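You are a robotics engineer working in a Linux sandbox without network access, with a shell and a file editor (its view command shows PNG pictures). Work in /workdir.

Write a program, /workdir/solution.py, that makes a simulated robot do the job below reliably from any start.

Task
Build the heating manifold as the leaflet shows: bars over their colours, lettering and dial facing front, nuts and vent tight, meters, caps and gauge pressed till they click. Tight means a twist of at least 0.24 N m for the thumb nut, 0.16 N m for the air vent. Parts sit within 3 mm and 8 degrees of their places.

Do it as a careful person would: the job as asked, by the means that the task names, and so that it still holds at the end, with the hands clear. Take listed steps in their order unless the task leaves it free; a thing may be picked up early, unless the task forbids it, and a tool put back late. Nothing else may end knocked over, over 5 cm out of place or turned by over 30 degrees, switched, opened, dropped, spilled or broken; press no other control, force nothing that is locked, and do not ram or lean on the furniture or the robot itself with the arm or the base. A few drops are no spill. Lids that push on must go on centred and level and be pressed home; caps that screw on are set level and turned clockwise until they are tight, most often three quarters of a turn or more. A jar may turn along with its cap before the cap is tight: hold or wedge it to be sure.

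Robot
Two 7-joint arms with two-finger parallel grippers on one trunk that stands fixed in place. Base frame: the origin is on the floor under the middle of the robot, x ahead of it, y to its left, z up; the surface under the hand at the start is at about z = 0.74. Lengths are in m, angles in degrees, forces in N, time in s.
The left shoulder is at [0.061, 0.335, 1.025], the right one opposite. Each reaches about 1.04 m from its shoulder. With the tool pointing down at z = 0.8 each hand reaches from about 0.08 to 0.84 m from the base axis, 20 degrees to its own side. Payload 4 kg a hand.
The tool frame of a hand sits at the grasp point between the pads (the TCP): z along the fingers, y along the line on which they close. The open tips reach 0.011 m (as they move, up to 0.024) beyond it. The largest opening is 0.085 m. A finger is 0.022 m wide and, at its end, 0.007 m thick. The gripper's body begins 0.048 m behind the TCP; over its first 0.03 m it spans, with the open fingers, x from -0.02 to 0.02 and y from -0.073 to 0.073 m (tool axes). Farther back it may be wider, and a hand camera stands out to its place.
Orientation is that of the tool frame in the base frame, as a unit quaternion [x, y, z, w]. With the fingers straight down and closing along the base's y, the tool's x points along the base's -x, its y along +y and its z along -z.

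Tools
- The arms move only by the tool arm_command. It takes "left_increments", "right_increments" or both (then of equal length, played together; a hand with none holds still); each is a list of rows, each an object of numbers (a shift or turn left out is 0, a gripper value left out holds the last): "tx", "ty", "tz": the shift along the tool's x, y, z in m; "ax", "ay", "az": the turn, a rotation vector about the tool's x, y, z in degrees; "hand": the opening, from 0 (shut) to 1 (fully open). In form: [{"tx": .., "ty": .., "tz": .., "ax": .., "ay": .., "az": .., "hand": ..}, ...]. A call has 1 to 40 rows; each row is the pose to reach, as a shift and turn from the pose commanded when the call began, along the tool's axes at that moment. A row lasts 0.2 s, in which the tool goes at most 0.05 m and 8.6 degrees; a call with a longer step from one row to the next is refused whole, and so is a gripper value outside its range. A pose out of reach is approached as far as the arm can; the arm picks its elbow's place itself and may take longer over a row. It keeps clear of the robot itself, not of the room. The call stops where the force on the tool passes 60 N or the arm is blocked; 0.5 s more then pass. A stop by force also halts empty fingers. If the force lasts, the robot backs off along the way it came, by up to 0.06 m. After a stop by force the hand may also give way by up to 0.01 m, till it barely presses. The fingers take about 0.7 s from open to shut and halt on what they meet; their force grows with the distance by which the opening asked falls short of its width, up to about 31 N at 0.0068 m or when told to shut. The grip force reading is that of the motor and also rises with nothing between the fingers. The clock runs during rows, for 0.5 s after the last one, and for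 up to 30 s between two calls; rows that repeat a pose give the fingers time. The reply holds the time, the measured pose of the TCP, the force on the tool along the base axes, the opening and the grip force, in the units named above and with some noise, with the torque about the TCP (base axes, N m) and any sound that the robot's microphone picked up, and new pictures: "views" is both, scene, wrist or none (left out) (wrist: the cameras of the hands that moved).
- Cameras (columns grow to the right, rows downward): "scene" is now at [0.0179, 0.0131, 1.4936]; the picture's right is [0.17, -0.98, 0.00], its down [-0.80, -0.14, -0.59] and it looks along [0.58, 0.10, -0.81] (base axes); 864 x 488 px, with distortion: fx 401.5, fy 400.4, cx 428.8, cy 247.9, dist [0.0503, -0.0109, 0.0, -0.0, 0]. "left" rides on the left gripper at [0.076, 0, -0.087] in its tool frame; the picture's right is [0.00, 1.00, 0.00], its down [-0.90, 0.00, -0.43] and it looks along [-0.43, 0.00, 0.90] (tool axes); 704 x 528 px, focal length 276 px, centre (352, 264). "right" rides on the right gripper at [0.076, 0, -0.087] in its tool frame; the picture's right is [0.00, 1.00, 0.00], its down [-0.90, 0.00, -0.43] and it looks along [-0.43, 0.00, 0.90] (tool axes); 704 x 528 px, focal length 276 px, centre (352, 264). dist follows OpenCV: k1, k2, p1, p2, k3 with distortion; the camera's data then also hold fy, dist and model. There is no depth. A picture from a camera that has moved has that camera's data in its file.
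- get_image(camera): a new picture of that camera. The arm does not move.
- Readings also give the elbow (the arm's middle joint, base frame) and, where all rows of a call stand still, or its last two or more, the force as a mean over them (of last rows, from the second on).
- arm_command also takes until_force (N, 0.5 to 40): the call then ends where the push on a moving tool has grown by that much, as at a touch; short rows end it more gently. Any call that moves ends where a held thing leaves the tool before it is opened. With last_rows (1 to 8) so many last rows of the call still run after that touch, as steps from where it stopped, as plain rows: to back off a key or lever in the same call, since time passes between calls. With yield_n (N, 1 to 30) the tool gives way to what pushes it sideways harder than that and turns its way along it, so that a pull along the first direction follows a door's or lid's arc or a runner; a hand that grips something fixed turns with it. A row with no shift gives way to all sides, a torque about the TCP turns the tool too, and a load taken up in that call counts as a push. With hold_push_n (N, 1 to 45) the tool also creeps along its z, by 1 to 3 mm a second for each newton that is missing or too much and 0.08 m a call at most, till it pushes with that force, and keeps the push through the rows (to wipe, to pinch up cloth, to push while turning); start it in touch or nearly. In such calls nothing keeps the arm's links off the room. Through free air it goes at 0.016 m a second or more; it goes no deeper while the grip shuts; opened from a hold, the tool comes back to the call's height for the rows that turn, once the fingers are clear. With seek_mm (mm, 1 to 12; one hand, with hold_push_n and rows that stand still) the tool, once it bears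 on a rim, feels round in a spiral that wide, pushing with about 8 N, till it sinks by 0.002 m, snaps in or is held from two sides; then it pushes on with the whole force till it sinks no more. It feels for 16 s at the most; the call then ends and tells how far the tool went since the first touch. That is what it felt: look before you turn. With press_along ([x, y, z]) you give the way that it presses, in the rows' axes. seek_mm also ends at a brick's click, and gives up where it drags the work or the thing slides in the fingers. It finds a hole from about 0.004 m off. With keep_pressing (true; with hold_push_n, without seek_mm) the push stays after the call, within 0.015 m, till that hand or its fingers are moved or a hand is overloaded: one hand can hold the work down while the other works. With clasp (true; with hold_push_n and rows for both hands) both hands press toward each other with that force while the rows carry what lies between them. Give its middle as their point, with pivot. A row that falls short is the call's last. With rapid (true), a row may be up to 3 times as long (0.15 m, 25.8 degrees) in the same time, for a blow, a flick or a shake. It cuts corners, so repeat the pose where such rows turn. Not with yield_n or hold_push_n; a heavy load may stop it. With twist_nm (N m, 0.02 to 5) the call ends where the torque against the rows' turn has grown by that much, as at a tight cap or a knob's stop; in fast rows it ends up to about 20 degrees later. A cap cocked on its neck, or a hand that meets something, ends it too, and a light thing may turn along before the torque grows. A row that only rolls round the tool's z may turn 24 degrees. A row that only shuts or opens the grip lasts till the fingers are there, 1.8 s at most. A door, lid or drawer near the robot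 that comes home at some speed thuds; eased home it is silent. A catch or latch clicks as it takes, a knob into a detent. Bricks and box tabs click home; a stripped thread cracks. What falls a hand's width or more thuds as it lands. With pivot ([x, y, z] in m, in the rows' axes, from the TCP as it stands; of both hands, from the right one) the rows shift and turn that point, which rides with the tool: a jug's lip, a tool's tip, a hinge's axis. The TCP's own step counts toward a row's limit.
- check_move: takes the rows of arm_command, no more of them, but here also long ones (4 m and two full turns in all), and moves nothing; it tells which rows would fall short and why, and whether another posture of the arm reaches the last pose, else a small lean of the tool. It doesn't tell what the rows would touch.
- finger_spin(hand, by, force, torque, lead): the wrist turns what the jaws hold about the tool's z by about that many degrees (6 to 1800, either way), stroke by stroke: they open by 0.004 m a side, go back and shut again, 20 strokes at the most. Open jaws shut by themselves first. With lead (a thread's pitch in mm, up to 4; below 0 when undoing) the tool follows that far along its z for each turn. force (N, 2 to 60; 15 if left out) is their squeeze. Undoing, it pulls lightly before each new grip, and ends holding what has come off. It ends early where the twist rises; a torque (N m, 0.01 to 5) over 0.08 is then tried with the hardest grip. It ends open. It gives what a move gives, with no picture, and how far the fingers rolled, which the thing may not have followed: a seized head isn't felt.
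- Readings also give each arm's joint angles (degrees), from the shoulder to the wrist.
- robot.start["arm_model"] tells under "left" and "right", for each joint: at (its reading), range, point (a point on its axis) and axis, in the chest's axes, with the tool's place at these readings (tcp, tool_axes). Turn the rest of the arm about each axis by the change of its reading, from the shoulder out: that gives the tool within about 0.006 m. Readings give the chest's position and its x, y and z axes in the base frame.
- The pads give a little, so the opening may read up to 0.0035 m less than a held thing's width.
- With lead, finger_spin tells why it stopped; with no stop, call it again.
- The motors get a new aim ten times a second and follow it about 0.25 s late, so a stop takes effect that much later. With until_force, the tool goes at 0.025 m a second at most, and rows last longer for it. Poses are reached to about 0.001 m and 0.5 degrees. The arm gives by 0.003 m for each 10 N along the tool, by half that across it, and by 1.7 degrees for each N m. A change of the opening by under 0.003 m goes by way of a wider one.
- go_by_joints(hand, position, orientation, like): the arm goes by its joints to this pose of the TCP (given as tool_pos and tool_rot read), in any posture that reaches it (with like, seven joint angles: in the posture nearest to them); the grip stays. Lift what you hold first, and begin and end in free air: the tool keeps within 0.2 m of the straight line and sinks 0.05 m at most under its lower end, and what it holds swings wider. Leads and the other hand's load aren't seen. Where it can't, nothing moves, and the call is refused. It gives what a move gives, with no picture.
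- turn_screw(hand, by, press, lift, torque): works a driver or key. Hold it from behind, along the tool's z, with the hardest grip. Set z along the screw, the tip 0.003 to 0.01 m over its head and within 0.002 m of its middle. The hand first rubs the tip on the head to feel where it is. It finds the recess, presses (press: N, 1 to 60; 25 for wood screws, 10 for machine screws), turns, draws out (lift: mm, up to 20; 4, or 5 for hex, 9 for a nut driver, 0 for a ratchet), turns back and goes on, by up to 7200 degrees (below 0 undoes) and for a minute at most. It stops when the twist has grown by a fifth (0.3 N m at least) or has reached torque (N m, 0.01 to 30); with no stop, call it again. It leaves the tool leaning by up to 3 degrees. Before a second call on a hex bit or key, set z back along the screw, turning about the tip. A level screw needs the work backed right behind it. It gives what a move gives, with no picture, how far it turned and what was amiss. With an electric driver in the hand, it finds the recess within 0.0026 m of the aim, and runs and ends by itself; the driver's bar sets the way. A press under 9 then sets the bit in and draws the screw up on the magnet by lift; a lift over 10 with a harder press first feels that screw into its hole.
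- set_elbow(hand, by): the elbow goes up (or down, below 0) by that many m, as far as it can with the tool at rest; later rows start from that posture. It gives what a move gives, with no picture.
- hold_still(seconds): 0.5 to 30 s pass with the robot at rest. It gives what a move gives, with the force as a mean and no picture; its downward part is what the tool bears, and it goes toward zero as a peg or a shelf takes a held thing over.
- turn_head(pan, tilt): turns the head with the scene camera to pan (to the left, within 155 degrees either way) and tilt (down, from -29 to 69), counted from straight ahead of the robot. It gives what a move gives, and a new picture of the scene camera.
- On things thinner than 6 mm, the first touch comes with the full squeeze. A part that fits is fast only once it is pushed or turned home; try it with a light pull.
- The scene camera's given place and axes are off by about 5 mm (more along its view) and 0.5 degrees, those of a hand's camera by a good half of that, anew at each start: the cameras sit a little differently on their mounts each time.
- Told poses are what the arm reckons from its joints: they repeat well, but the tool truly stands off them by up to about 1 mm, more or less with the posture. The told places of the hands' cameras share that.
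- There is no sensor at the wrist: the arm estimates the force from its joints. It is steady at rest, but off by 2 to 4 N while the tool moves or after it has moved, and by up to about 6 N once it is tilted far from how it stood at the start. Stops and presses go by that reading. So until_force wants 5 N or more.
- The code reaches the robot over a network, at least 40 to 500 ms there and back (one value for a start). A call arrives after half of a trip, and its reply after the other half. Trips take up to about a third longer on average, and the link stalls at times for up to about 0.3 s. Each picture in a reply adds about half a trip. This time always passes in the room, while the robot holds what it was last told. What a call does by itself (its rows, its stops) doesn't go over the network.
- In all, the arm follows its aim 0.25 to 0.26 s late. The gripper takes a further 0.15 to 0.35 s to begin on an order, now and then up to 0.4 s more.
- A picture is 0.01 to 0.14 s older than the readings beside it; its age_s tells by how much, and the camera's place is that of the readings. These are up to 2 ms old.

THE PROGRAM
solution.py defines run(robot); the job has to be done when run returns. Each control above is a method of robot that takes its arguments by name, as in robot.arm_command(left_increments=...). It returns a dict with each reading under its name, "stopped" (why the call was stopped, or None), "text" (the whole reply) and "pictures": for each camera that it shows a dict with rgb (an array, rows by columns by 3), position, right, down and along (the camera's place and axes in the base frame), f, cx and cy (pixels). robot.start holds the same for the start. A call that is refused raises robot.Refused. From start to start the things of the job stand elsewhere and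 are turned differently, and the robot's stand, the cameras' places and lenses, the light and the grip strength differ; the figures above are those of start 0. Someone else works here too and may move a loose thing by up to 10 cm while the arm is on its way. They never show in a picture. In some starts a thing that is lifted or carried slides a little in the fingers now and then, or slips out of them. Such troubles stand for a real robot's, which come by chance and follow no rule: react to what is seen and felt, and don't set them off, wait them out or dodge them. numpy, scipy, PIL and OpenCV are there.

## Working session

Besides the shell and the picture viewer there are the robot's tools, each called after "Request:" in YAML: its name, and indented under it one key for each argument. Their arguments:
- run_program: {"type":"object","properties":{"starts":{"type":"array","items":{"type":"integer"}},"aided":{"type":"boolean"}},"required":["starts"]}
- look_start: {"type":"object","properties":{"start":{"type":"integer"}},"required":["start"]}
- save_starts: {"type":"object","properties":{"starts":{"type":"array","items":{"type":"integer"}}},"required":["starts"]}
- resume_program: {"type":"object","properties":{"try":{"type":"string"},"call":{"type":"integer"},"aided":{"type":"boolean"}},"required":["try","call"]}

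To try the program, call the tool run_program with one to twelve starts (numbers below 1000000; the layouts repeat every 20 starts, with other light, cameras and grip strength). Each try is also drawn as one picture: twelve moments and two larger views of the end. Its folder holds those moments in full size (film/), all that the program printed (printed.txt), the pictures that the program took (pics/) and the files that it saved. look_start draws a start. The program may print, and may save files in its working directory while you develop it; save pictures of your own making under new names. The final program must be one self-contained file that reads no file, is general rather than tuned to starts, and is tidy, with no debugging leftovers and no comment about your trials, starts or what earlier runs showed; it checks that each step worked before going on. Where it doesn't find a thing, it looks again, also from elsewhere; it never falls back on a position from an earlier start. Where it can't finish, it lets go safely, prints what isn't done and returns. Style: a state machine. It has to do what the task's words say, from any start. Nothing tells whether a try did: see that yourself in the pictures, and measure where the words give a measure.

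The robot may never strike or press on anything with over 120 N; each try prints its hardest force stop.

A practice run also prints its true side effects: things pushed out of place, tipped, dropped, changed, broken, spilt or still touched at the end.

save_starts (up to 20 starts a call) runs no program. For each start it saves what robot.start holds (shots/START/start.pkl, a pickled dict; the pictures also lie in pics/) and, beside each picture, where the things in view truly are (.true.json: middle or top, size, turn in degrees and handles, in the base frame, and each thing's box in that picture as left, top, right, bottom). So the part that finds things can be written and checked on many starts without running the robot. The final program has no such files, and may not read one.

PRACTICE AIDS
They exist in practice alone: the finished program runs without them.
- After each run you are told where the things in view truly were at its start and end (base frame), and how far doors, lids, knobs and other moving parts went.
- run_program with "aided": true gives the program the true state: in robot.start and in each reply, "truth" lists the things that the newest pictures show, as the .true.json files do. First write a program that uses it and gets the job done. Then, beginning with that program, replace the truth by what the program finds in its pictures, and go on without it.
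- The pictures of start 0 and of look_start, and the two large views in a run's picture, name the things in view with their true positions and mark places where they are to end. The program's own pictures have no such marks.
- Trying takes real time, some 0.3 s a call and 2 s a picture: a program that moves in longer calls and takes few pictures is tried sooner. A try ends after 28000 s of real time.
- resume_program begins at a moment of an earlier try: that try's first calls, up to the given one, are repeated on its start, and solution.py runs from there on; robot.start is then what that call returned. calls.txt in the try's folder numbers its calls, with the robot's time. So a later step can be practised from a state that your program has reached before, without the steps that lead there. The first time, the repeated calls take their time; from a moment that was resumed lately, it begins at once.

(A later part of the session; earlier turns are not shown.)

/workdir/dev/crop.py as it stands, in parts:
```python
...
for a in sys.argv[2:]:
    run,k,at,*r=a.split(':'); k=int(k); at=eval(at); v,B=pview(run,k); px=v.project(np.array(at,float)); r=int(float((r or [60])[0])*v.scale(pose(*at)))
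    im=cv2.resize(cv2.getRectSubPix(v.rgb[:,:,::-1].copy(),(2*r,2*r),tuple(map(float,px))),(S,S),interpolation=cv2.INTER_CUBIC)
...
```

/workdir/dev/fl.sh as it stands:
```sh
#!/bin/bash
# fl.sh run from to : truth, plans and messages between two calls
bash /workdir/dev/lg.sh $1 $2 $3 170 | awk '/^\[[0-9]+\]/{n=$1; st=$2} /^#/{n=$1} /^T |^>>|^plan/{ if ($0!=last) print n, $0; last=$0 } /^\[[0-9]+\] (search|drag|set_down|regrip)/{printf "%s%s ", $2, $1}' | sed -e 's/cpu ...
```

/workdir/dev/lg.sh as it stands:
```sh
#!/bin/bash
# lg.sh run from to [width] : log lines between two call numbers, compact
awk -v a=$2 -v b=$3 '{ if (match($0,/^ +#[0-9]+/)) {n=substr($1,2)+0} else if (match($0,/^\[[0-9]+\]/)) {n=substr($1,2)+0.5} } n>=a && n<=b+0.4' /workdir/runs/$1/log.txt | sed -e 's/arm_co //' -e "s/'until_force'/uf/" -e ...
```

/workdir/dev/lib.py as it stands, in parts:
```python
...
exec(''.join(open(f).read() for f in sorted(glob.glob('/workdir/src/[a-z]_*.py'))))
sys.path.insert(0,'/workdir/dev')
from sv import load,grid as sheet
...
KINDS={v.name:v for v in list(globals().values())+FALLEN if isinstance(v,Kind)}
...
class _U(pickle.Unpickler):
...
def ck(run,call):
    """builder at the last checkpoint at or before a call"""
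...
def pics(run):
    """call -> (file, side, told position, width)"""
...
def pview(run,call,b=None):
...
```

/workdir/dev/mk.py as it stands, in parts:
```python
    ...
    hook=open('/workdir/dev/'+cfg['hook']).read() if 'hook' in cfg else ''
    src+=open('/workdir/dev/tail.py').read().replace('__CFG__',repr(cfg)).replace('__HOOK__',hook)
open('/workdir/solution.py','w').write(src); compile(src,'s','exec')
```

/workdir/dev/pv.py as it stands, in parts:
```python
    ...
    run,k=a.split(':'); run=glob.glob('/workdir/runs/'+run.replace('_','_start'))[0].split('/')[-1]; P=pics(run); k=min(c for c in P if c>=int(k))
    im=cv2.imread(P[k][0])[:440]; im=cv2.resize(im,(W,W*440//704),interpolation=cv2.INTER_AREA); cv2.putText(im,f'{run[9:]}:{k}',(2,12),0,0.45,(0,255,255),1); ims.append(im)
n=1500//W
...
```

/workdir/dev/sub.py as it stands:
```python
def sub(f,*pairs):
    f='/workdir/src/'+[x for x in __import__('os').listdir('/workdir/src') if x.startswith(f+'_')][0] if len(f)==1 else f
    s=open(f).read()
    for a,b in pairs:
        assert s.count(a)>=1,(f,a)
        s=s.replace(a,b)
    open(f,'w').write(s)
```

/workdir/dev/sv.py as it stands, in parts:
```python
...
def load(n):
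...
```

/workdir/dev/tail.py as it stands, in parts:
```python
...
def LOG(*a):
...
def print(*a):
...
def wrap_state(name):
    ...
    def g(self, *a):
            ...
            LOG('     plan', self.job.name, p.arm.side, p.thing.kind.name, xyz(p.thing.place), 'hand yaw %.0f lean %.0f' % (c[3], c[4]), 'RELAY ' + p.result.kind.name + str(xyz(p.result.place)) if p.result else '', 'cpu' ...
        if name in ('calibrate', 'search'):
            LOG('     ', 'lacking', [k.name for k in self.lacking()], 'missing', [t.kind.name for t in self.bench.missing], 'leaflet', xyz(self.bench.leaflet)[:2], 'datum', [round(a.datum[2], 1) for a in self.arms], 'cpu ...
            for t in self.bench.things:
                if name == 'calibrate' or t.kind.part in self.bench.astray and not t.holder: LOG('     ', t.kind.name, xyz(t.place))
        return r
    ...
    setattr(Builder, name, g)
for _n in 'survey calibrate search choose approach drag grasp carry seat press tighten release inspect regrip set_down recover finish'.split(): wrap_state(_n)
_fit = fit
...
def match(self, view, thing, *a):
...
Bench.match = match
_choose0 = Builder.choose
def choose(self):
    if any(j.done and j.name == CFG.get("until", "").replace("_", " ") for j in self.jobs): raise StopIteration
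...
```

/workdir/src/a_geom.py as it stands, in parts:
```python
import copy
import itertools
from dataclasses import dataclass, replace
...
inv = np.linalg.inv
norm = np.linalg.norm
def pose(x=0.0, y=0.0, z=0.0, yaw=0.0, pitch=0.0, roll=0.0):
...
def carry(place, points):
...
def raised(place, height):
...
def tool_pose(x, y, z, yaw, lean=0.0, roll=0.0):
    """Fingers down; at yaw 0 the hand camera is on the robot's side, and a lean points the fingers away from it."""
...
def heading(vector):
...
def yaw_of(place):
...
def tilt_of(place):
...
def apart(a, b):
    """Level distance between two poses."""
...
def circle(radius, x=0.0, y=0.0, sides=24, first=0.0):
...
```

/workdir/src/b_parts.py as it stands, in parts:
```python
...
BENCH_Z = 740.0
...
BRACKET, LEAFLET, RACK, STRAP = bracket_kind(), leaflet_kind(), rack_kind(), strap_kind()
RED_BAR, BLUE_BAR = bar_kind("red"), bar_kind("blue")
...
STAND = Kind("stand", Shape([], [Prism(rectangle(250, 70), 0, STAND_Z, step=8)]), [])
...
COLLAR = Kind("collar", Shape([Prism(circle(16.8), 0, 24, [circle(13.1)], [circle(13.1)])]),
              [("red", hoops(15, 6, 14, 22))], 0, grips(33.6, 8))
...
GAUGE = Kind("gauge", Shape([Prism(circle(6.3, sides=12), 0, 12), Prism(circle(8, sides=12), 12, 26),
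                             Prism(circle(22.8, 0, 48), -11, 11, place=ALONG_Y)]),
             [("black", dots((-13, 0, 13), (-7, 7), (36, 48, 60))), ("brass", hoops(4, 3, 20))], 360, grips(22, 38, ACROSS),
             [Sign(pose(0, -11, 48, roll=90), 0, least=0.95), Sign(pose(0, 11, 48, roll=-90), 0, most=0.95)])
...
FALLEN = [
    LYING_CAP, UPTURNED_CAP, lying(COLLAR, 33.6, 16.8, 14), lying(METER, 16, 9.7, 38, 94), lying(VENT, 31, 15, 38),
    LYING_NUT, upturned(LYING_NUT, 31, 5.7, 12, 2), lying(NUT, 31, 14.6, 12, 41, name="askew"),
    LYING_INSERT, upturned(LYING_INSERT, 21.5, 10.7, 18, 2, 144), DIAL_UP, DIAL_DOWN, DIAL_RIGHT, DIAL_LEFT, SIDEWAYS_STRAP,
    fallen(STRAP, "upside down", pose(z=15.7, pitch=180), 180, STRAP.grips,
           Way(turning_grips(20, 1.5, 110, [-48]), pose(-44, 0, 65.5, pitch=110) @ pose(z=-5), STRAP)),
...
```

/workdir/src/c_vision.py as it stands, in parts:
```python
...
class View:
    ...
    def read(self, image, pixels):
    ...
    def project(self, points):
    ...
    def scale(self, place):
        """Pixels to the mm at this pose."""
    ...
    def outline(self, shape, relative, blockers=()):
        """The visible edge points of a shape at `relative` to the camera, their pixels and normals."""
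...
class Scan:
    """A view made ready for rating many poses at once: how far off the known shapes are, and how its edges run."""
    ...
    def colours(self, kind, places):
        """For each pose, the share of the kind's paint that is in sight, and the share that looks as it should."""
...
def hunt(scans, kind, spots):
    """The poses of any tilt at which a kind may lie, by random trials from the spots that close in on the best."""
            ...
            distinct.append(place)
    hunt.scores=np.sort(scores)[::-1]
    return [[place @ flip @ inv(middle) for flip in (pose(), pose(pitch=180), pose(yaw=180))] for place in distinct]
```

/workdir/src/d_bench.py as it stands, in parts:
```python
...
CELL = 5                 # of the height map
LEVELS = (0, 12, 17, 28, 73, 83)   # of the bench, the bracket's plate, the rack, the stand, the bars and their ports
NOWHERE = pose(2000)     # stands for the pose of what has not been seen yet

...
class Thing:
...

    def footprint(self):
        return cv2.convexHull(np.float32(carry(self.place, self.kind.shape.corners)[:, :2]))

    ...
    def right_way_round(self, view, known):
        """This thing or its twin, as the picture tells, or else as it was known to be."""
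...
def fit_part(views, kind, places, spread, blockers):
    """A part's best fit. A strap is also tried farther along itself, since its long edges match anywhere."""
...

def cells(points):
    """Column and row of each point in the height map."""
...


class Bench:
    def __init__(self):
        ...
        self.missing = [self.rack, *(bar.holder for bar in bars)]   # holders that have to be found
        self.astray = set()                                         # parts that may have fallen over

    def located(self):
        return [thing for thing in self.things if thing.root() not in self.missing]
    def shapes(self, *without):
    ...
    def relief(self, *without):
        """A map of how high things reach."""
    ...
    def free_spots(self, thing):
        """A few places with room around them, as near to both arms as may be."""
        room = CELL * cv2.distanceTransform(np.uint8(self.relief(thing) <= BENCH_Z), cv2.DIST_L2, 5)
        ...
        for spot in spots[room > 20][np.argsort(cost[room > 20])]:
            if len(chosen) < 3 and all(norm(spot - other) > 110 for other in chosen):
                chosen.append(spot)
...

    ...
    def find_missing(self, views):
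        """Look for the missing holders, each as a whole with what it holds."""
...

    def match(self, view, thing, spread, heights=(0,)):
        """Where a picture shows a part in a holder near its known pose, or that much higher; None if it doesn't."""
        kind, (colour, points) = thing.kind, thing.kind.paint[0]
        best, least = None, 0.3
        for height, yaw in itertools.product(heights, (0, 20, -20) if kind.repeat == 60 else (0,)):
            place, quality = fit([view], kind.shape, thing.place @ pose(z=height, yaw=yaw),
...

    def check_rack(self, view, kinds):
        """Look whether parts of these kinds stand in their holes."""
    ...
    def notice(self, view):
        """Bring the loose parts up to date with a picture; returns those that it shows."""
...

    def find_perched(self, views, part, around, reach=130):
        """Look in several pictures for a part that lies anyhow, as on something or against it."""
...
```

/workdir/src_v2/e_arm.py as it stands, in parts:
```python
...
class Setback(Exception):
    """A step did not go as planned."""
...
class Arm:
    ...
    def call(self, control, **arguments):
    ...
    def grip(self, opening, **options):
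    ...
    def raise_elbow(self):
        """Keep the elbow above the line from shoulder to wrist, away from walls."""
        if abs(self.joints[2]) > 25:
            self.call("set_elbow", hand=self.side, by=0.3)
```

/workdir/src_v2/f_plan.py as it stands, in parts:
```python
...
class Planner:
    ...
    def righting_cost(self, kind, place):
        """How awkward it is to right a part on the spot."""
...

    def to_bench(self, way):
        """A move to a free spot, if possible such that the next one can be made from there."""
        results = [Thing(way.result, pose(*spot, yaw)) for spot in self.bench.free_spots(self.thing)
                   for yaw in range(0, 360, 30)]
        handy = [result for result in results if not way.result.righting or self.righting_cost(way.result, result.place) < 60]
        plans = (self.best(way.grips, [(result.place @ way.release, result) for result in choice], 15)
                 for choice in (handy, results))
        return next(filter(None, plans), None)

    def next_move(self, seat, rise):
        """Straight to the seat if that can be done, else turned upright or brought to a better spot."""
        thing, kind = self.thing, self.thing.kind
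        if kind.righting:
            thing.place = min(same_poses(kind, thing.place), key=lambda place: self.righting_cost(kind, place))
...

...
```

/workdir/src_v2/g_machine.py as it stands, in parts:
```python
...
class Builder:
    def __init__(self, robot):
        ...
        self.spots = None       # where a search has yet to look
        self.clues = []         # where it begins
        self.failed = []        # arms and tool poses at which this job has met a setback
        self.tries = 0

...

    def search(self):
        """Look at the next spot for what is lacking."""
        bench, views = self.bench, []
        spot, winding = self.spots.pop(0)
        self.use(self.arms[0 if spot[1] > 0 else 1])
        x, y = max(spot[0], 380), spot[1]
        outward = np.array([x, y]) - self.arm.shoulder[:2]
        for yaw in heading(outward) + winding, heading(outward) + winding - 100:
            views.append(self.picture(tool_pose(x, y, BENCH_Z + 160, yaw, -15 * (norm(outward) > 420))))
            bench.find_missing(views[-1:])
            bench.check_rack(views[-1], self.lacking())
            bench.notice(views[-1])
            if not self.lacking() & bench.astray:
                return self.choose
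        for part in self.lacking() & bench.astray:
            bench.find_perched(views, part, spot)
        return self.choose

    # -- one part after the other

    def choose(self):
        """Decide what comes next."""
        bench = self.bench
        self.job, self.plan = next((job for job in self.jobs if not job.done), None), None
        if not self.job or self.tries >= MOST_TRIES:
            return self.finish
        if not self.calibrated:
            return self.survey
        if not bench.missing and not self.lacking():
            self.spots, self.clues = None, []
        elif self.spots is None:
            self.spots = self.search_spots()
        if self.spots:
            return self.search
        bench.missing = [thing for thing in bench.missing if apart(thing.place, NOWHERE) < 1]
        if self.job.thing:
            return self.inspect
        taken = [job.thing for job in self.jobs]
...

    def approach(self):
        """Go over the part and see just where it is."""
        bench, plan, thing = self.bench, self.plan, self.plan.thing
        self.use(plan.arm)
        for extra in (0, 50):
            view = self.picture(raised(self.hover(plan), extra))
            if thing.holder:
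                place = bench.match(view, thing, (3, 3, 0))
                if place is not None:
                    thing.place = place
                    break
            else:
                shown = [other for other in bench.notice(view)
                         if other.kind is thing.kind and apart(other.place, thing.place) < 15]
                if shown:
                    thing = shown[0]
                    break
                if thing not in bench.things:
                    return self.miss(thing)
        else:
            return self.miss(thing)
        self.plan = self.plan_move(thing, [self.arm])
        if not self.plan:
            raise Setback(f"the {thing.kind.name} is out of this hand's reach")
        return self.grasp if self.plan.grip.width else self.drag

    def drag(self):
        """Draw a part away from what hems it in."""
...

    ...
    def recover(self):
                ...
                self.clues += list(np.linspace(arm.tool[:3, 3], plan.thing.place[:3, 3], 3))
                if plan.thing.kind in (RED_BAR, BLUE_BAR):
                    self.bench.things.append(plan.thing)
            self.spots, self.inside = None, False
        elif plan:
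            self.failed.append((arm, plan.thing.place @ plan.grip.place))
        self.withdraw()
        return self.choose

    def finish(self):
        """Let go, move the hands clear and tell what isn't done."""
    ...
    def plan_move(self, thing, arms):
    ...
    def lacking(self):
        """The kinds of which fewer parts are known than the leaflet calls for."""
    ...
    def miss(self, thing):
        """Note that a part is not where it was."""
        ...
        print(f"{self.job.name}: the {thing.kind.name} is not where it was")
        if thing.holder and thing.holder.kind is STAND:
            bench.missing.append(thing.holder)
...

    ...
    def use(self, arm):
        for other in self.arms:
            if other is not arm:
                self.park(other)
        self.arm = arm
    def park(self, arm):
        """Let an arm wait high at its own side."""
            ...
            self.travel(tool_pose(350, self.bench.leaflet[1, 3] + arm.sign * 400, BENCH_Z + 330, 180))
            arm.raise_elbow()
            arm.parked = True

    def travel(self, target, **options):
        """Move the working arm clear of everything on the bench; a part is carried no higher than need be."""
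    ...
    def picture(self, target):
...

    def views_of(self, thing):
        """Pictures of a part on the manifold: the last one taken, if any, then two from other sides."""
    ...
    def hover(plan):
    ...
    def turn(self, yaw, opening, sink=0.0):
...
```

```bash
cd /workdir && cat > /tmp/e1.py <<'EOF'
import sys; sys.path.insert(0,'/workdir/dev')
from sub import sub
s=open('/workdir/src/d_bench.py').read()
i=s.index('    def find_perched(')
s=s[:i]+'''    def find_perched(self, views, part, around, reach):
        """Look in several pictures for a part that lies anyhow, as on something or against it.

        Returns how well the likeliest pose matches (0 to 1) and the thing at that pose, or None.
        """
        known, best = self.shapes(), (0.0, None)
        solids = known + [(LEAFLET.shape, self.leaflet)]
        scans = [Scan(view, solids) for view in views]
        spots = np.random.default_rng(0).uniform((-reach, -reach, 0), (reach, reach, 1), (1000 * reach, 3)) + [*around[:2], 0]
        tops = cv2.dilate(self.relief(), np.ones((9, 9)))[tuple(cells(spots).T[::-1])] + 35
        spots[:, 2] = BENCH_Z + 8 + spots[:, 2] * (tops - BENCH_Z - 8)
        for places in hunt(scans, part, spots):
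            place, quality = fit_part(views, part, places, (3, 3, 3, 10 * bool(part.repeat), 10, 10), known)
            seen, hits = np.array([scan.colours(part, place[None])[:, 0] for scan in scans]).T
            skin, thing = carry(place, part.shape.skin), resting(part, place)
            gap = min(skin[:, 2].min() - BENCH_Z, *(shape.gap(carry(inv(where), skin)).min() for shape, where in solids))
            score = quality * hits.sum() / max(seen.sum(), 0.5)
            new = all(kind is not part or norm(thing.middle() - spot) > 10 for kind, spot in self.mirages)
            if score > best[0] and np.sort(seen)[-2] > 0.2 and -7 < gap < 6 and new:
                best = score, thing
        return best
'''
open('/workdir/src/d_bench.py','w').write(s)
sub('d',("LEVELS = (0, 12, 17, 28, 73, 83)   # of the bench, the bracket's plate, the rack, the stand, the bars and their ports\n",""),
('''    def footprint(self):''','''    def middle(self):
        corners = self.kind.shape.corners
        return carry(self.place, (corners.min(0) + corners.max(0)) / 2)

    def footprint(self):'''),
('''def cells(points):''','''def resting(part, place):
    """A part at any pose, as the kind whose way of resting is nearest to that."""
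    spins = [pose(yaw=yaw) for yaw in range(0, 360, part.repeat if part.repeat > 60 else 15)]
    things = [Thing(part, place)] + [Thing(kind, place @ spin @ inv(kind.rest))
                                     for kind in FALLEN if kind.part is part for spin in spins]
    return min(things, key=lambda thing: round(tilt_of(thing.place)))


def cells(points):'''),
('''        self.astray = set()                                         # parts that may have fallen over
''','''        self.astray = set()                                         # parts that may have fallen over
        self.mirages = []                                           # parts that seemed to be at a spot but were not
'''),
("if len(chosen) < 3 and all(","if len(chosen) < 8 and all("),
('''"""A few places with room around them, as near to both arms as may be."""''','''"""Places with room around them; first those that are nearest to both arms."""'''),
)
sub('c',("    hunt.scores=np.sort(scores)[::-1]\n",""))
EOF
python3 /tmp/e1.py && cat > dev/t28.py <<'EOF'
"""hunt on the search pairs: t28.py from to [filter]"""
exec(open('/workdir/dev/lib.py').read())
D=pickle.load(open('/workdir/dev/ds2.pk','rb')); R={}
for i,(run,n,calls,name,tr) in list(enumerate(D))[int(sys.argv[1]):int(sys.argv[2])]:
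    if len(sys.argv)>3 and str(i) not in sys.argv[3].split(','): continue
    f=glob.glob(f'/workdir/runs/{run}/ck/{n:04d}_search.pk')[0]; B=_U(open(f,'rb')).load(); b=B.bench; part=KINDS[name]; b.mirages=[]
    spot=B.spots[0][0]; views=[pview(run,c,B)[0] for c in calls]
    b.things=[t for t in b.things if not (t.kind is part and 'bar' in name)]; b.missing=[]
    old=[t.place for t in b.things if t.kind.part is part]
    for v in views: b.notice(v)
    new=[t for t in b.things if t.kind.part is part and all(apart(t.place,p)>12 for p in old)]
    b.things=[t for t in b.things if t not in new]
    t0=time.time(); s,t=b.find_perched(views,part,spot,130)
    print(i,run[9:],n,name[:6],'N:'+new[0].kind.name[len(name):] if new else '-', 's%.2f'%s, t and (t.kind.name[len(name):],t.middle().round().astype(int).tolist(),round(tilt_of(t.place)), 'd%.0f'%norm(t.middle()-new[0].middle()) if new else tr and 'T%.0f t%s'%(norm(t.middle()-tr[:3]),tr[4])),flush=True)
EOF
(OMP_NUM_THREADS=1 python3 dev/t28.py 0 40 > /tmp/h1.txt 2>&1 &  OMP_NUM_THREADS=1 python3 dev/t28.py 40 90 > /tmp/h2.txt 2>&1; wait); cat /tmp/h1.txt /tmp/h2.txt | tr -d "'(),"
```

```text
0 300 115 thumb  N: s0.74  askew [578 344 750] 13 d1
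1 300 470 gauge - s0.32  on its other rim [633 -88 822] 27 None
2 300 472 gauge - s0.46  on its other rim [625 -128 774] 21 None
3 300 475 gauge - s0.21  on its other rim [863 -412 829] 28 None
4 300 477 gauge - s0.23  on its rim [629 74 768] 36 None
5 301 133 thumb  - s0.50  on its side [833 -92 758] 20 T261 t18
6 301 254 cap - s0.36  on its side [691 57 827] 9 T167 t0
7 301 257 cap N: upside down s0.56  on its side [685 39 841] 12 d404
8 301 617 collar - s0.75  on its side [727 -295 768] 89 T1 t0
9 301 659 gauge - s0.69  on its face [701 -209 770] 5 None
10 302 155 insert N: upside down s0.46  [563 -128 825] 9 d291
11 302 157 insert N: upside down s0.70  upside down [324 -278 755] 2 d0
12 302 159 insert N: upside down s0.67  upside down [323 -278 753] 3 d2
13 302 165 insert N: upside down s0.76  upside down [323 -279 753] 2 d2
14 302 336 air ve - s0.64  [665 -253 776] 22 None
15 302 338 air ve - s0.00 None
16 302 341 air ve - s0.00 None
17 302 343 air ve - s0.32  on its side [668 -259 766] 59 None
18 302 384 meter - s0.38  on its side [564 -119 819] 41 T190 t0
19 302 386 meter - s0.56  [741 -180 789] 1 T2 t0
20 302 473 collar - s0.91  on its side [558 -168 763] 85 T1 t0
21 303 211 insert N: upside down s0.62  upside down [535 69 755] 7 d0
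22 303 538 gauge - s0.73  on its face [686 -422 768] 7 None
23 304 107 thumb  - s0.38  on its side [477 81 832] 11 T181 t180
24 304 192 insert - s0.54  [512 -69 762] 21 T3 t86
25 304 219 insert - s0.74  [704 -310 772] 3 T1 t0
26 304 280 cap - s0.87  [482 -63 771] 1 T86 t0
27 304 539 air ve N: on its side s0.53  on its side [576 -406 766] 12 d11
28 304 621 meter - s0.72  on its side [653 -310 766] 1 T283 t1
29 304 723 collar - s0.70  [526 -146 840] 33 T2 t28
30 304 725 collar - s0.88  [526 -145 840] 30 T1 t28
31 304 728 collar - s0.42  on its side [383 -378 768] 66 T284 t28
32 304 730 collar - s0.78  [527 -144 842] 29 T2 t28
33 304 770 gauge - s0.36  [707 -411 794] 34 None
34 305 515 meter - s0.25  on its side [544 64 823] 10 T225 t95
35 305 519 meter - s0.00 None
36 305 522 meter - s0.28  [732 -292 799] 3 T296 t95
37 305 525 meter - s0.34  on its side [548 66 820] 19 T221 t95
38 305 611 meter - s0.76  on its side [597 -24 762] 1 T141 t0
39 305 660 collar - s0.90  [537 -76 824] 1 T1 t0
40 305 717 gauge - s0.56  on its rim [705 -309 780] 1 None
41 305 719 gauge - s0.49  on its rim [705 -309 782] 12 None
42 305 722 gauge - s0.63  on its other rim [704 -307 780] 2 None
43 305 724 gauge - s0.33  on its other rim [705 -309 782] 10 None
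44 306 624 strap N: s0.83  [363 135 746] 20 d4
45 307 136 insert - s0.78  [425 200 828] 31 T127 t0
46 307 138 insert - s0.71  [528 156 768] 1 T1 t0
47 307 510 meter - s0.49  on its side [814 -175 765] 20 T11 t118
48 307 512 meter - s0.43  on its side [816 -174 767] 36 T10 t118
49 307 514 meter - s0.45  on its side [814 -174 765] 23 T10 t118
50 307 516 meter - s0.00 None
51 307 546 meter - s0.52  on its side [618 4 775] 19 T6 t90
52 307 549 meter - s0.82  on its side [620 7 773] 6 T2 t90
53 307 553 meter - s0.52  on its side [820 -176 766] 28 T271 t90
54 307 556 meter - s0.33  on its side [433 138 831] 6 T236 t90
55 307 583 meter - s0.63  [749 -270 787] 1 T307 t90
56 307 994 gauge N: on its rim s0.48  on its rim [484 -211 762] 4 d1
57 307 996 gauge - s0.29  on its other rim [773 -172 781] 24 None
58 307 999 gauge - s0.28  on its rim [914 -431 824] 49 None
59 307 1002 gauge - s0.36  on its other rim [616 13 769] 31 None
60 308 131 insert - s0.44  upside down [517 5 839] 11 T162 t86
61 308 217 insert N: on its side s0.00 None
62 309 196 thumb  N: askew s0.44  on its side [497 105 768] 9 d213
63 310 271 cap N: s0.00 None
64 310 315 meter - s0.19  on its side [649 -91 766] 5 T107 t10
65 310 317 meter - s0.37  on its side [694 -175 833] 9 T36 t10
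66 313 112 thumb  N: on its side s0.55  on its side [625 252 755] 4 d5
67 313 247 insert - s0.54  upside down [568 79 832] 10 T306 t86
68 313 252 insert N: on its side s0.45  [572 -72 830] 41 d167
69 313 312 insert N: s0.46  upside down [562 76 840] 11 d244
70 313 418 air ve - s0.63  on its side [702 -290 773] 6 None
71 313 420 air ve - s0.62  on its side [701 -289 768] 11 None
72 313 423 air ve - s0.45  on its side [701 -288 768] 3 None
73 313 426 air ve - s0.55  on its side [702 -290 773] 7 None
74 313 466 meter - s0.53  [731 -212 785] 1 T3 t0
75 313 507 meter - s0.42  on its side [589 -131 825] 5 T168 t0
76 313 601 gauge - s0.39  on its back [687 -310 762] 28 None
77 313 603 gauge - s0.45  on its back [680 -327 757] 22 None
78 313 606 gauge - s0.56  on its face [683 -332 771] 35 None
79 313 608 gauge N: on its face s0.53  on its back [676 -327 768] 28 d17
```

```bash
cd /workdir && cat > /tmp/e2.py <<'EOF'
import sys; sys.path.insert(0,'/workdir/dev')
from sub import sub
sub('d',('''    spins = [pose(yaw=yaw) for yaw in range(0, 360, part.repeat if part.repeat > 60 else 15)]
''','''    if part is COLLAR and tilt_of(place) > 90:
        place = place @ pose(z=part.shape.corners[:, 2].max(), pitch=180)
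    spins = [pose(yaw=yaw) for yaw in range(0, 360, part.repeat if part.repeat > 60 else 15)]
'''),
('''    def match(self, view, thing, spread, heights=(0,)):
        """Where a picture shows a part in a holder near its known pose, or that much higher; None if it doesn't."""
        kind, (colour, points) = thing.kind, thing.kind.paint[0]
        best, least = None, 0.3
''','''    def match(self, view, thing, spread, heights=(0,)):
        """Where a picture shows a part near its known pose, or that much higher; None if it doesn't."""
        kind, (colour, points) = thing.kind, thing.kind.paint[0]
        best, least = None, 0.3 if thing.holder else 0.45
'''))
sub('e',('''            self.call("set_elbow", hand=self.side, by=0.3)
''','''            self.call("set_elbow", hand=self.side, by=0.3)

    def twisted(self):
        """Whether the upper arm is turned so far about itself that the elbow would swing wide."""
        return abs(self.joints[2]) > 60

    def untwist(self):
        """With the upper arm upright, the first joint takes over the third one's turn."""
        with contextlib.suppress(Setback):
            self.call("go_by_joints", hand=self.side, position=self.reply[self.side + "_tool_pos"],
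                      orientation=self.reply[self.side + "_tool_rot"],
                      like=[self.joints[0] - self.joints[2], 0, 0, *self.joints[3:]])
'''))
sub('a',("import copy\n","import contextlib\nimport copy\n"))
s=open('/workdir/src/f_plan.py').read()
i,j=s.index('    def to_bench('),s.index('    def next_move(')
s=s[:i]+'''    def to_bench(self, way):
        """A move to a free spot, if possible such that the next one can be made from there."""
        spots = self.bench.free_spots(self.thing)
        for handy, choice in itertools.product((True, False), (spots[:3], spots[3:])):
            results = [Thing(way.result, pose(*spot, yaw)) for spot in choice for yaw in range(0, 360, 30)]
            if handy and way.result.righting:
                results = [result for result in results if self.righting_cost(way.result, result.place) < 60]
            plan = self.best(way.grips, [(result.place @ way.release, result) for result in results], 15)
            if plan:
                return plan
        return None

'''+s[j:]
open('/workdir/src/f_plan.py','w').write(s)
s=open('/workdir/src/g_machine.py').read()
i,j=s.index('    def search(self)'),s.index('    # -- one part after the other')
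s=s[:i]+'''    def search(self):
        """Look at the next spot for what is lacking."""
        bench, views = self.bench, []
        spot, winding = self.spots.pop(0)
        for view in self.views_around(spot, BENCH_Z + 160, (winding, winding - 100)):
            views.append(view)
            bench.find_missing([view])
            bench.check_rack(view, self.lacking())
            bench.notice(view)
            if not self.lacking() & bench.astray:
                return self.choose
        if bench.bracket not in bench.missing:
            finds = [bench.find_perched(views, part, spot, 130) for part in self.lacking() & bench.astray]
            score, self.suspect = max(finds, key=lambda find: find[0])
            if score > 0.42:
                return self.examine
        return self.choose

    def examine(self):
        """Look closely and from all sides at what may be a fallen part."""
        bench, part, spot = self.bench, self.suspect.kind.part, self.suspect.middle()
        views = []
        for view in self.views_around(spot, spot[2] + 80, (80, 180, 280)):
            views.append(view)
            bench.notice(view)
        if part in self.lacking():
            score, thing = bench.find_perched(views, part, spot, 30)
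            if score > 0.52:
                for view in views:
                    thing = thing.right_way_round(view, [thing])
                thing.holder = thing
                bench.things.append(thing)
            else:
                bench.mirages.append((part, spot))
        return self.choose

'''+s[j:]
i,j=s.index('    def approach(self)'),s.index('    def drag(self)')
s=s[:i]+'''    def approach(self):
        """Go over the part and see just where it is."""
        bench, plan, thing = self.bench, self.plan, self.plan.thing
        self.use(plan.arm)
        for extra in (0, 50):
            view = self.picture(raised(self.hover(plan), extra))
            shown = [other for other in ([] if thing.holder else bench.notice(view))
                     if other.kind is thing.kind and apart(other.place, thing.place) < 15]
            if shown:
                thing = shown[0]
                break
            if thing not in bench.things:
                return self.miss(thing)
            place = bench.match(view, thing, (3, 3, 0))
            if place is not None:
                thing.place = place
                break
        else:
            return self.miss(thing)
        if thing.kind.part is GAUGE and GAUGE in bench.astray:
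            self.look_at_dial(thing)
        self.plan = self.plan_move(thing, [self.arm])
        if not self.plan:
            raise Setback(f"the {thing.kind.name} is out of this hand's reach")
        return self.grasp if self.plan.grip.width else self.drag

'''+s[j:]
open('/workdir/src/g_machine.py','w').write(s)
sub('g',('''        self.clues = []         # where it begins
''','''        self.clues = []         # where it begins
        self.suspect = None     # what it may have found
'''),
('''                if plan.thing.kind in (RED_BAR, BLUE_BAR):
                    self.bench.things.append(plan.thing)
''',''),
('''        elif plan:
            self.failed.append((arm, plan.thing.place @ plan.grip.place))
''','''        elif plan:
            self.failed.append((arm, plan.thing.place @ plan.grip.place))
            if self.inside and plan.thing.holder is plan.thing:
                self.bench.mirages += [(plan.thing.kind.part, plan.thing.middle())] * (len(self.failed) > 2)
                self.miss(plan.thing)
'''),
('''        if thing.holder and thing.holder.kind is STAND:''','''        if thing.holder and thing.holder.kind is STAND and thing.kind not in bench.astray:'''),
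('''            if other is not arm:
                self.park(other)''','''            if other is not arm or arm.twisted():
                self.park(other)'''),
('''            arm.raise_elbow()
            arm.parked = True''','''            arm.raise_elbow()
            if arm.twisted():
                arm.untwist()
            arm.parked = True'''),
('''    def views_of(self, thing):''','''    def views_around(self, spot, height, windings):
        """Pictures of a spot by the nearer hand, one for each winding."""
        self.use(self.arms[0 if spot[1] > 0 else 1])
        x, y = max(spot[0], 380), spot[1]
        outward = np.array([x, y]) - self.arm.shoulder[:2]
        for winding in windings:
            yield self.picture(tool_pose(x, y, height, heading(outward) + winding, -15 * (norm(outward) > 420)))

    def look_at_dial(self, thing):
        """Tell from the side which way a gauge that has been astray faces."""
        tools = [tool_pose(*thing.middle() + [0, 0, 70], yaw_of(thing.place) + side, 10) for side in (90, -90)]
        seen = thing.right_way_round(self.picture(min(tools, key=lambda tool: abs(self.arm.winding(tool) - 180))), [thing])
        thing.kind, thing.place = seen.kind, seen.place

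    def views_of(self, thing):'''))
sub('/workdir/dev/tail.py',("'survey calibrate search choose","'survey calibrate search examine choose"),
("if name in ('calibrate', 'search'):","if name in ('calibrate', 'search', 'examine'):"),
("(name == 'calibrate' or t.kind.part in self.bench.astray and not t.holder)" if 0 else "t.kind.part in self.bench.astray and not t.holder:","t.kind.part in self.bench.astray and t.holder in (None, t):"),
("_choose0 = Builder.choose\n","""_fp0 = Bench.find_perched
def find_perched(self, views, part, around, reach):
    s, t = r = _fp0(self, views, part, around, reach)
    LOG('>> hunt', reach, part.name, 's%.2f' % s, *((t.kind.name[len(part.name):], np.round(t.middle()).astype(int).tolist(), round(tilt_of(t.place))) if t else ()))
    return r
Bench.find_perched = find_perched
_choose0 = Builder.choose
"""))
EOF
python3 /tmp/e2.py && sed -i 's/    return _U(open(fs\[-1\],.rb.)).load()/    B=_U(open(fs[-1],"rb")).load(); B.bench.mirages=getattr(B.bench,"mirages",[]); return B/' dev/lib.py && python3 dev/mk.py && (OMP_NUM_THREADS=1 python3 dev/t24.py > /tmp/h1.txt 2>&1 &  OMP_NUM_THREADS=1 python3 dev/t10.py > /tmp/h2.txt 2>&1; OMP_NUM_THREADS=1 python3 dev/t25.py 023_start320 023_start325 >> /tmp/h2.txt 2>&1; wait); cat /tmp/h1.txt /tmp/h2.txt; ls runs | tail -30 | tr '\n' ' '
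```

```text
022_start217 cap on its side ['Rseat(0s)', 'Rseat(0s)', 'Rseat(0s)']
022_start217 cap upside down ['RRseat(2s)', 'RRseat(2s)', 'RRseat(2s)']
022_start217 collar on its side ['=Rseat(2s)', 'Rseat(1s)', 'Rseat(0s)']
022_start217 meter on its side ['=Rseat(2s)', 'Rseat(1s)', 'Rseat(0s)']
022_start217 air vent on its side ['=Rseat(2s)', '=Rseat(2s)', 'Rseat(1s)']
022_start217 thumb nut on its side ['Rseat(1s)', '=Rseat(2s)', 'Rseat(1s)']
022_start217 thumb nut upside down ['=RRseat(9s)', 'RRseat(2s)', 'RRseat(4s)']
022_start217 thumb nut askew ['Rseat(0s)', 'Rseat(1s)', 'Rseat(1s)']
022_start217 insert on its side ['Rseat(0s)', 'Rseat(0s)', '=Rseat(2s)']
022_start217 insert upside down ['=RRseat(6s)', 'RRseat(2s)', '=RRseat(4s)']
022_start217 gauge on its back ['Rseat(0s)', 'Rseat(0s)', 'Rseat(0s)']
022_start217 gauge on its face ['=Rseat(2s)', '=Rseat(2s)', 'Rseat(0s)']
022_start217 gauge on its rim ['Rseat(1s)', 'Rseat(0s)', 'Rseat(1s)']
022_start217 gauge on its other rim ['=Rseat(2s)', 'Rseat(1s)', 'Rseat(0s)']
022_start217 strap on its side ['Rseat(1s)', 'Rseat(0s)', 'Rseat(1s)']
022_start217 strap upside down ['Rseat(0s)', 'Rseat(0s)', '=Rseat(1s)']
021_start8 cap on its side ['Rseat(0s)', 'Rseat(0s)', 'Rseat(0s)']
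021_start8 cap upside down ['RRseat(5s)', 'RRseat(2s)', 'RRseat(5s)']
021_start8 collar on its side ['=Rseat(2s)', 'Rseat(1s)', 'Rseat(0s)']
021_start8 meter on its side ['Rseat(0s)', 'Rseat(0s)', 'Rseat(1s)']
021_start8 air vent on its side ['=Rseat(2s)', 'Rseat(0s)', 'Rseat(0s)']
021_start8 thumb nut on its side ['Rseat(1s)', 'Rseat(0s)', '=Rseat(2s)']
021_start8 thumb nut upside down ['RRseat(2s)', 'RRseat(5s)', 'RRseat(2s)']
021_start8 thumb nut askew ['Rseat(1s)', 'Rseat(1s)', 'Rseat(0s)']
021_start8 insert on its side ['Rseat(1s)', '=Rseat(2s)', 'Rseat(0s)']
021_start8 insert upside down ['=RRseat(9s)', '=RRseat(9s)', 'RRseat(2s)']
021_start8 gauge on its back ['Rseat(0s)', 'Rseat(0s)', 'Rseat(0s)']
021_start8 gauge on its face ['Rseat(0s)', 'Rseat(0s)', 'Rseat(0s)']
021_start8 gauge on its rim ['Rseat(1s)', 'Rseat(1s)', 'Rseat(1s)']
021_start8 gauge on its other rim ['Rseat(1s)', 'Rseat(0s)', 'Rseat(1s)']
021_start8 strap on its side ['Rseat(0s)', 'Rseat(0s)', 'Rseat(0s)']
021_start8 strap upside down ['Rseat(0s)', 'Rseat(0s)', 'Rseat(0s)']
{'strap': (17, array([ 1.2,  1.2, 19.6])), 'thumb nut': (14, array([0.6, 0.7, 0.7])), 'insert': (15, array([0.5, 1.6, 1.9])), 'cap': (7, array([0.1, 0.1, 0.6])), 'collar': (3, array([0.1, 0.2, 0.2]))} 0.3931766961302076
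023_start320 
023_start325 
018_start9 019_start9 020_start9 021_start15 021_start8 022_start217 023_start200 023_start202 023_start203 023_start206 023_start207 023_start208 023_start209 023_start211 023_start212 023_start214 023_start215 023_start219 024_start300 024_start301 024_start302 024_start303 024_start304 024_start305 024_start306 024_start307 024_start308 024_start309 024_start310 024_start313 
```

```bash
cd /workdir && python3 dev/t25.py 023_start200 023_start203 023_start211 & cd /workdir; python3 dev/tab.py 024; bash dev/fl.sh 024_start304 190 330 | head -60; wait
```

```text
300 strap 1@55; strap 2@82; thumb nut 1@110; cap 3@294; collar 3@440; gauge@465 **not found
301 blue bar(real)@43; strap 1@66; thumb nut 2@128 s2; cap 2@249; cap 2(real)@312; cap 3@344; meter 2@411; meter 3@493; collar 2(real)@588; collar 3@612; gauge@654
302 strap 1@67; insert 1@150 s5 **not found; insert 3@213 s1; air vent@331 **not found; meter 2@379; collar 2@468; gauge(nodrop)@784 **tries
303 strap 1@87; strap 2@112; insert 1@205 s1; insert 3@302; meter 1@383; collar 3@508; gauge@533 s2
304 thumb nut 1@102 s1; thumb nut 2(nodrop)@176 **tries; insert 1@187; insert 2@214; insert 3(nodrop)@253 **tries; cap 2@275 s2 **tries; cap 3(nodrop)@521 **tries; air vent@534; meter 3@615; collar 2@718 **not found; gauge@765 s2 **not found
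305 strap 2@70 s4 **not found; thumb nut 1@186; insert 3@312; insert 3(real)@355; meter 2@510; meter 3@606 s3 **tries; collar 2@654; gauge@712 **not found
306 red bar(nodrop)@203 **tries; blue bar(nodrop)@413 **tries; strap 2@619; thumb nut 2@667 s3 **not found
307 strap 1@66; insert 1@131 s1; insert 2@161 **tries; insert 3(nodrop)@423 **tries; meter 1@505 **not found; meter 2@541 **not found; meter 3@578; collar 1(nodrop)@940 **tries; gauge@989 **not found
308 insert 1@126; insert 2@186; insert 3@212; cap 1@278; air vent@332; meter 3@478; gauge@572 **tries
309 blue bar(real)@46 s1 **not found; strap 2@142; thumb nut 2@191
310 insert 1@113; cap 3@266; meter 1@310; gauge@427 s3
313 strap 1@56; thumb nut 1@107 s8 **not found; thumb nut 2@146; insert 1(real)@197; insert 1@242; insert 2@307; air vent@413 **not found; meter 2@461; meter 3@502; collar 3@571; gauge@596 s2 **not found
61 88
search[192] [194] plan right insert [755,-159,740,3,0] 213 lean -10  
#196 plan right insert [756,-159,740,5,0] 215 lean -10  
#200 T valve insert [757,-160,776,35,0]
[201] T valve insert [444,-110,863,28,0]
[202] T valve insert [444,-111,843,28,0]
#203 T valve insert [445,-111,828,27,0]
[208] plan right insert [824,-365,740,12,0] 163 lean -10  
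#209 plan right insert [824,-365,740,8,0] 159 lean -10  
#213 T valve insert [824,-366,777,40,0]
[214] T valve insert [705,-311,772,37,0]
#216 >> HOOK drop insert 2 [664,-276,833]
#216 >> insert 2: slip
search[219] [221] plan right insert [703,-310,756,6,2] 216 lean 2 RELAY insert[350,0,740,30,0] 
#223 plan right insert [703,-310,756,7,2] 218 lean 2 RELAY insert[350,0,740,30,0] 
#227 T valve insert [706,-310,795,39,1]
set_down[228] [228] T valve insert [349,-2,778,61,2]
#229 T valve insert [350,0,763,61,2]
#230 T valve insert [351,0,756,61,2]
#231 T valve insert [351,1,755,60,0]
[235] plan right insert [350,0,740,30,0] 240 lean 0  
#236 plan right insert [351,1,740,31,0] 242 lean 0  
#240 T valve insert [352,1,777,62,1]
[241] T valve insert [445,-62,863,88,1]
[242] T valve insert [446,-61,843,88,1]
#243 T valve insert [446,-61,828,88,1]
[248] >> insert 3: no insert can be taken hold of
#255 >> HOOK skip insert 3 tries
[255] plan right cap [502,-287,740,0,0] 180 lean 0  
#256 plan right cap [502,-287,740,-0,0] 180 lean 0  
#260 T blue valve cap [502,-288,781,-100,0]
[261] T blue valve cap [445,-110,884,-41,0]
[262] T blue valve cap [444,-112,865,-42,0]
#263 T blue valve cap [444,-111,832,-42,0]
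[269] plan right cap [569,-250,740,-0,0] 180 lean 0  
[275] T valve insert [512,-69,762,-41,86]
#277 >> HOOK drop cap 2 [446,-61,905]
#277 >> cap 2: slip
search[280] [282] plan right cap upside down [482,-63,753,0,0] 180 lean 9 RELAY cap upside down[350,-250,740,90,0] 
#284 plan right cap upside down [482,-62,753,0,0] 180 lean 9 RELAY cap upside down[350,-250,740,90,0] 
set_down[289] [289] T thumb nut [350,-266,755,-60,90]
#290 T thumb nut [376,-320,756,122,90]
#291 T thumb nut [439,-423,756,122,90]
#292 T thumb nut [441,-427,756,122,90]
[296] plan left cap upside down [350,-250,740,-165,0] 15 lean -45 RELAY cap on its side[350,180,740,30,0] 
#300 plan left cap upside down [347,-262,740,-0,0] 105 lean 0 RELAY cap upside down[350,0,740,30,0] 
set_down[306] [313] plan right cap upside down [350,0,740,30,0] 255 lean 10 RELAY cap upside down[350,-250,740,-60,0] 
#316 plan right cap upside down [350,-1,740,-0,0] 360 lean 20 RELAY cap on its side[350,-250,740,-120,0] 
set_down[323] #324 >> cap 2: the right arm fell short of its goal
set_down[325] 
023_start200 ...........rr.rr.rr...........
023_start203 .....................
023_start211 ....................
```

```bash
cd /workdir && python3 dev/crop.py 370 024_start304:193:512,-69,762:90 024_start304:194:512,-69,762:90 024_start305:612:597,-24,762:90 024_start307:137:528,156,768:90 024_start304:281:482,-63,771:90 024_start307:550:620,7,773:90 024_start302:474:558,-168,763:90 024_start300:618:727,-295,768:90 2>&1 | tail -3
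```

```text
                                                         ~~~~~^^^^^^^
  File "<string>", line 49, in pview
KeyError: 612
```

```bash
cd /workdir && sed -i 's/k=int(k); at=eval(at);/k=min(c for c in pics(run) if c>=int(k)); at=eval(at);/' dev/crop.py && python3 dev/crop.py 370 024_start304:193:512,-69,762:90 024_start304:194:512,-69,762:90 024_start305:612:597,-24,762:90 024_start307:139:528,156,768:90 024_start304:281:482,-63,771:90 024_start307:550:620,7,773:90 024_start302:474:558,-168,763:90 024_start300:618:727,-295,768:90 2>&1 | tail -3; bash dev/lg.sh 024_start304 316 326 230
```

```text
    run,k,at,*r=a.split(':'); k=min(c for c in pics(run) if c>=int(k)); at=eval(at); v,B=pview(run,k); px=v.project(np.array(at,float)); r=int(float((r or [60])[0])*v.scale(pose(*at)))
                                ~~~^^^^^^^^^^^^^^^^^^^^^^^^^^^^^^^^^^^
ValueError: min() iterable argument is empty
#316 t775 r n17 pic -> [352.7,12.8,827.2] w85.1 F[0.1,0.6,1.1] g0 T0.31 j3,7 -27,3   
plan cap 2 right cap upside down [350.2,-1.7,740,-0,0] hand yaw 360 lean 20 RELAY cap on its side[350,-250,740,-120,0] cpu 2.0
[316] grasp cap 2
#317 t779 set_el r n0 {'by': 0.3} -> [352.8,12.8,827.7] w85.1 F[-0.9,0.2,-0.4] g0 T0.06 j3,7 -2,19   
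#318 t784 r n22 -> [325.6,-1.7,825.6] w85.1 F[0.7,-1.6,1.3] g0 T0.45 j3,7 -12,72   
#319 t786 r n1 -> [325.5,-1.6,825.9] w47.3 F[0.8,-1.5,0.6] g0 T0.4 j3,7 -12,72   
#320 t787 r n2 -> [331.9,-1.5,807] w47.3 F[1.1,-1.6,1.4] g0 T0.36 j3,7 -8,67   
#321 t790 r n8 {uf: 12} -> [344.2,-1.7,774.8] w47.3 F[1,-0.2,0.4] g0 T0.25 j3,7 -4,61   
#322 t792 r n1 -> [344.2,-1.6,775.1] w33.6 F[2.2,-1.2,0.6] g25 T0.24 j3,7 -4,61   
#323 t793 r n4 -> [344.5,-1.7,797.5] w33.6 F[0.9,-0.5,0.2] g25 T-0.1 j3,7 -8,66   
[323] set_down cap 2
#324 t798 r n30 pic -> [344.4,-265.7,794.7] w33.6 F[1.5,-1.8,1.1] g25 T0.3 j3,7 -37,64   
>> cap 2: the right arm fell short of its goal
[324] recover cap 2
#325 t799 r n1 -> [344.4,-265.6,794.7] w33.6 F[2.7,-2,0.8] g25 T0.39 j3,7 -37,64   
[325] set_down cap 2
#326 t802 set_el r n0 {'by': 0.3} -> [344.5,-265.6,794.7] w33.6 F[1.7,-1.8,1.4] g25 T0.3 j3,7 -33,18   
```

View /tmp/a.png

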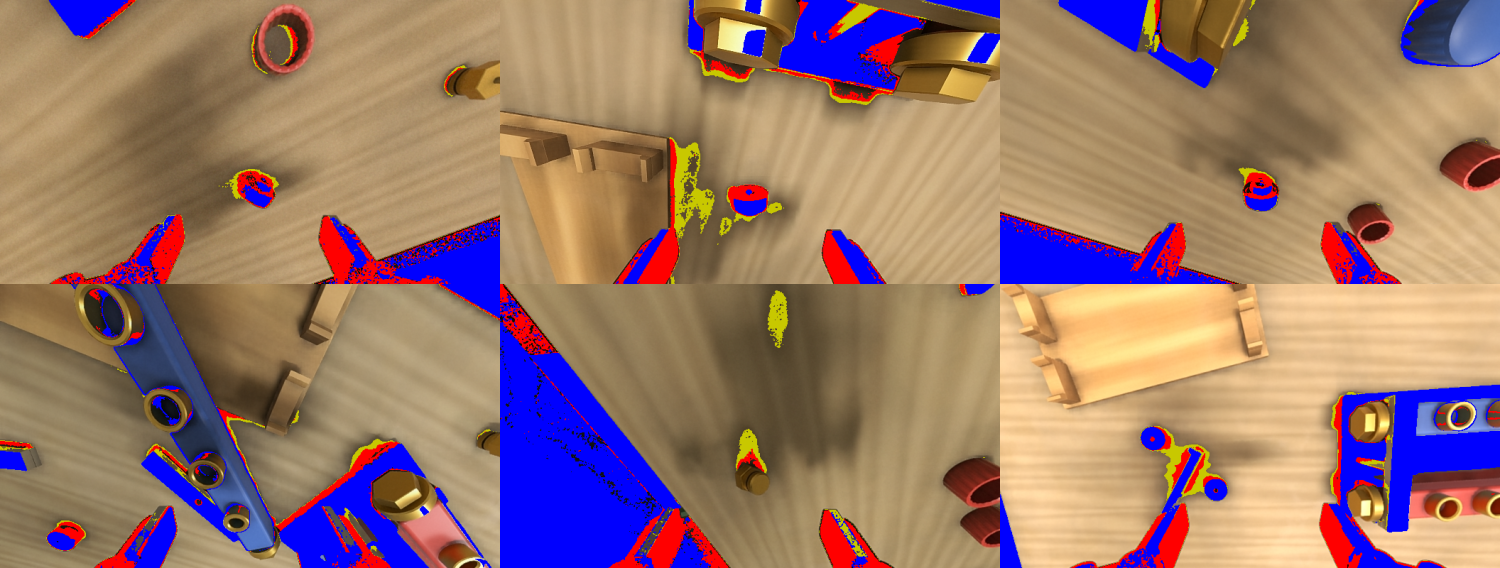

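```bash
cd /workdir && cat > dev/crop.py <<'EOF'
"""crop.py size  run:call:x,y,z[:r] ... -> /tmp/a.png, with the known loose things drawn"""
exec(open('/workdir/dev/lib.py').read())
ims=[]; S=int(sys.argv[1])
for a in sys.argv[2:]:
    run,k,at,*r=a.split(':'); run=run if 'start' in run else run.replace('_','_start'); P=pics(run)
    k=min([c for c in P if c>=int(k)] or [max(P)]); at=eval(at); v,B=pview(run,k); px=v.project(np.array(at,float)); r=int(float((r or [60])[0])*v.scale(pose(*at)))
    im=cv2.resize(cv2.getRectSubPix(v.rgb[:,:,::-1].copy(),(2*r,2*r),tuple(map(float,px))),(S,S),interpolation=cv2.INTER_CUBIC)
    for t in ck(run,k).bench.things:
        if t.kind.grips and t.holder in (None,t) and t.kind.shape.drawn:
            for u in (v.outline(t.kind.shape,inv(v.place)@t.place)[1][::2]-px)*S/(2*r)+S/2: cv2.circle(im,tuple(np.round(u*16).astype(int)),8,(0,255,0),-1,cv2.LINE_AA,4)
    cv2.putText(im,f'{run[9:]}:{k}',(2,12),0,0.45,(0,255,255),1); ims.append(im)
n=1500//S
while len(ims)>n and len(ims)%n: ims.append(ims[0]*0)
cv2.imwrite('/tmp/a.png',np.vstack([np.hstack(ims[i:i+n]) for i in range(0,len(ims),n)]))
EOF
python3 dev/crop.py 370 024_304:193:512,-69,762:90 024_304:194:512,-69,762:90 024_305:612:597,-24,762:90 024_307:139:528,156,768:90 024_304:281:482,-63,771:90 024_307:550:620,7,773:90 024_302:474:558,-168,763:90 024_309:52:600,200,760:200 2>&1 | tail -3; bash dev/fl.sh 024_start309 40 60
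```

```text
#41 plan left blue bar [674,395,768,-90,0] 270 lean 0  
#45 T blue bar [674,395,802,-90,0]
[46] T blue bar [630,332,776,-136,9]
[46] T clamp strap [548,318,748,-28,0]
#47 >> blue bar: stopped in row 16 : the held thing left the tool
[50] plan left blue bar [674,395,768,-90,0] 270 lean 0  
#52 >> blue bar: the blue bar is not where it was
#52 plan left blue bar [674,395,768,-90,0] 270 lean 0  
search[52] search[53] search[54] search[55] search[56] search[57] search[58] search[59] 
```

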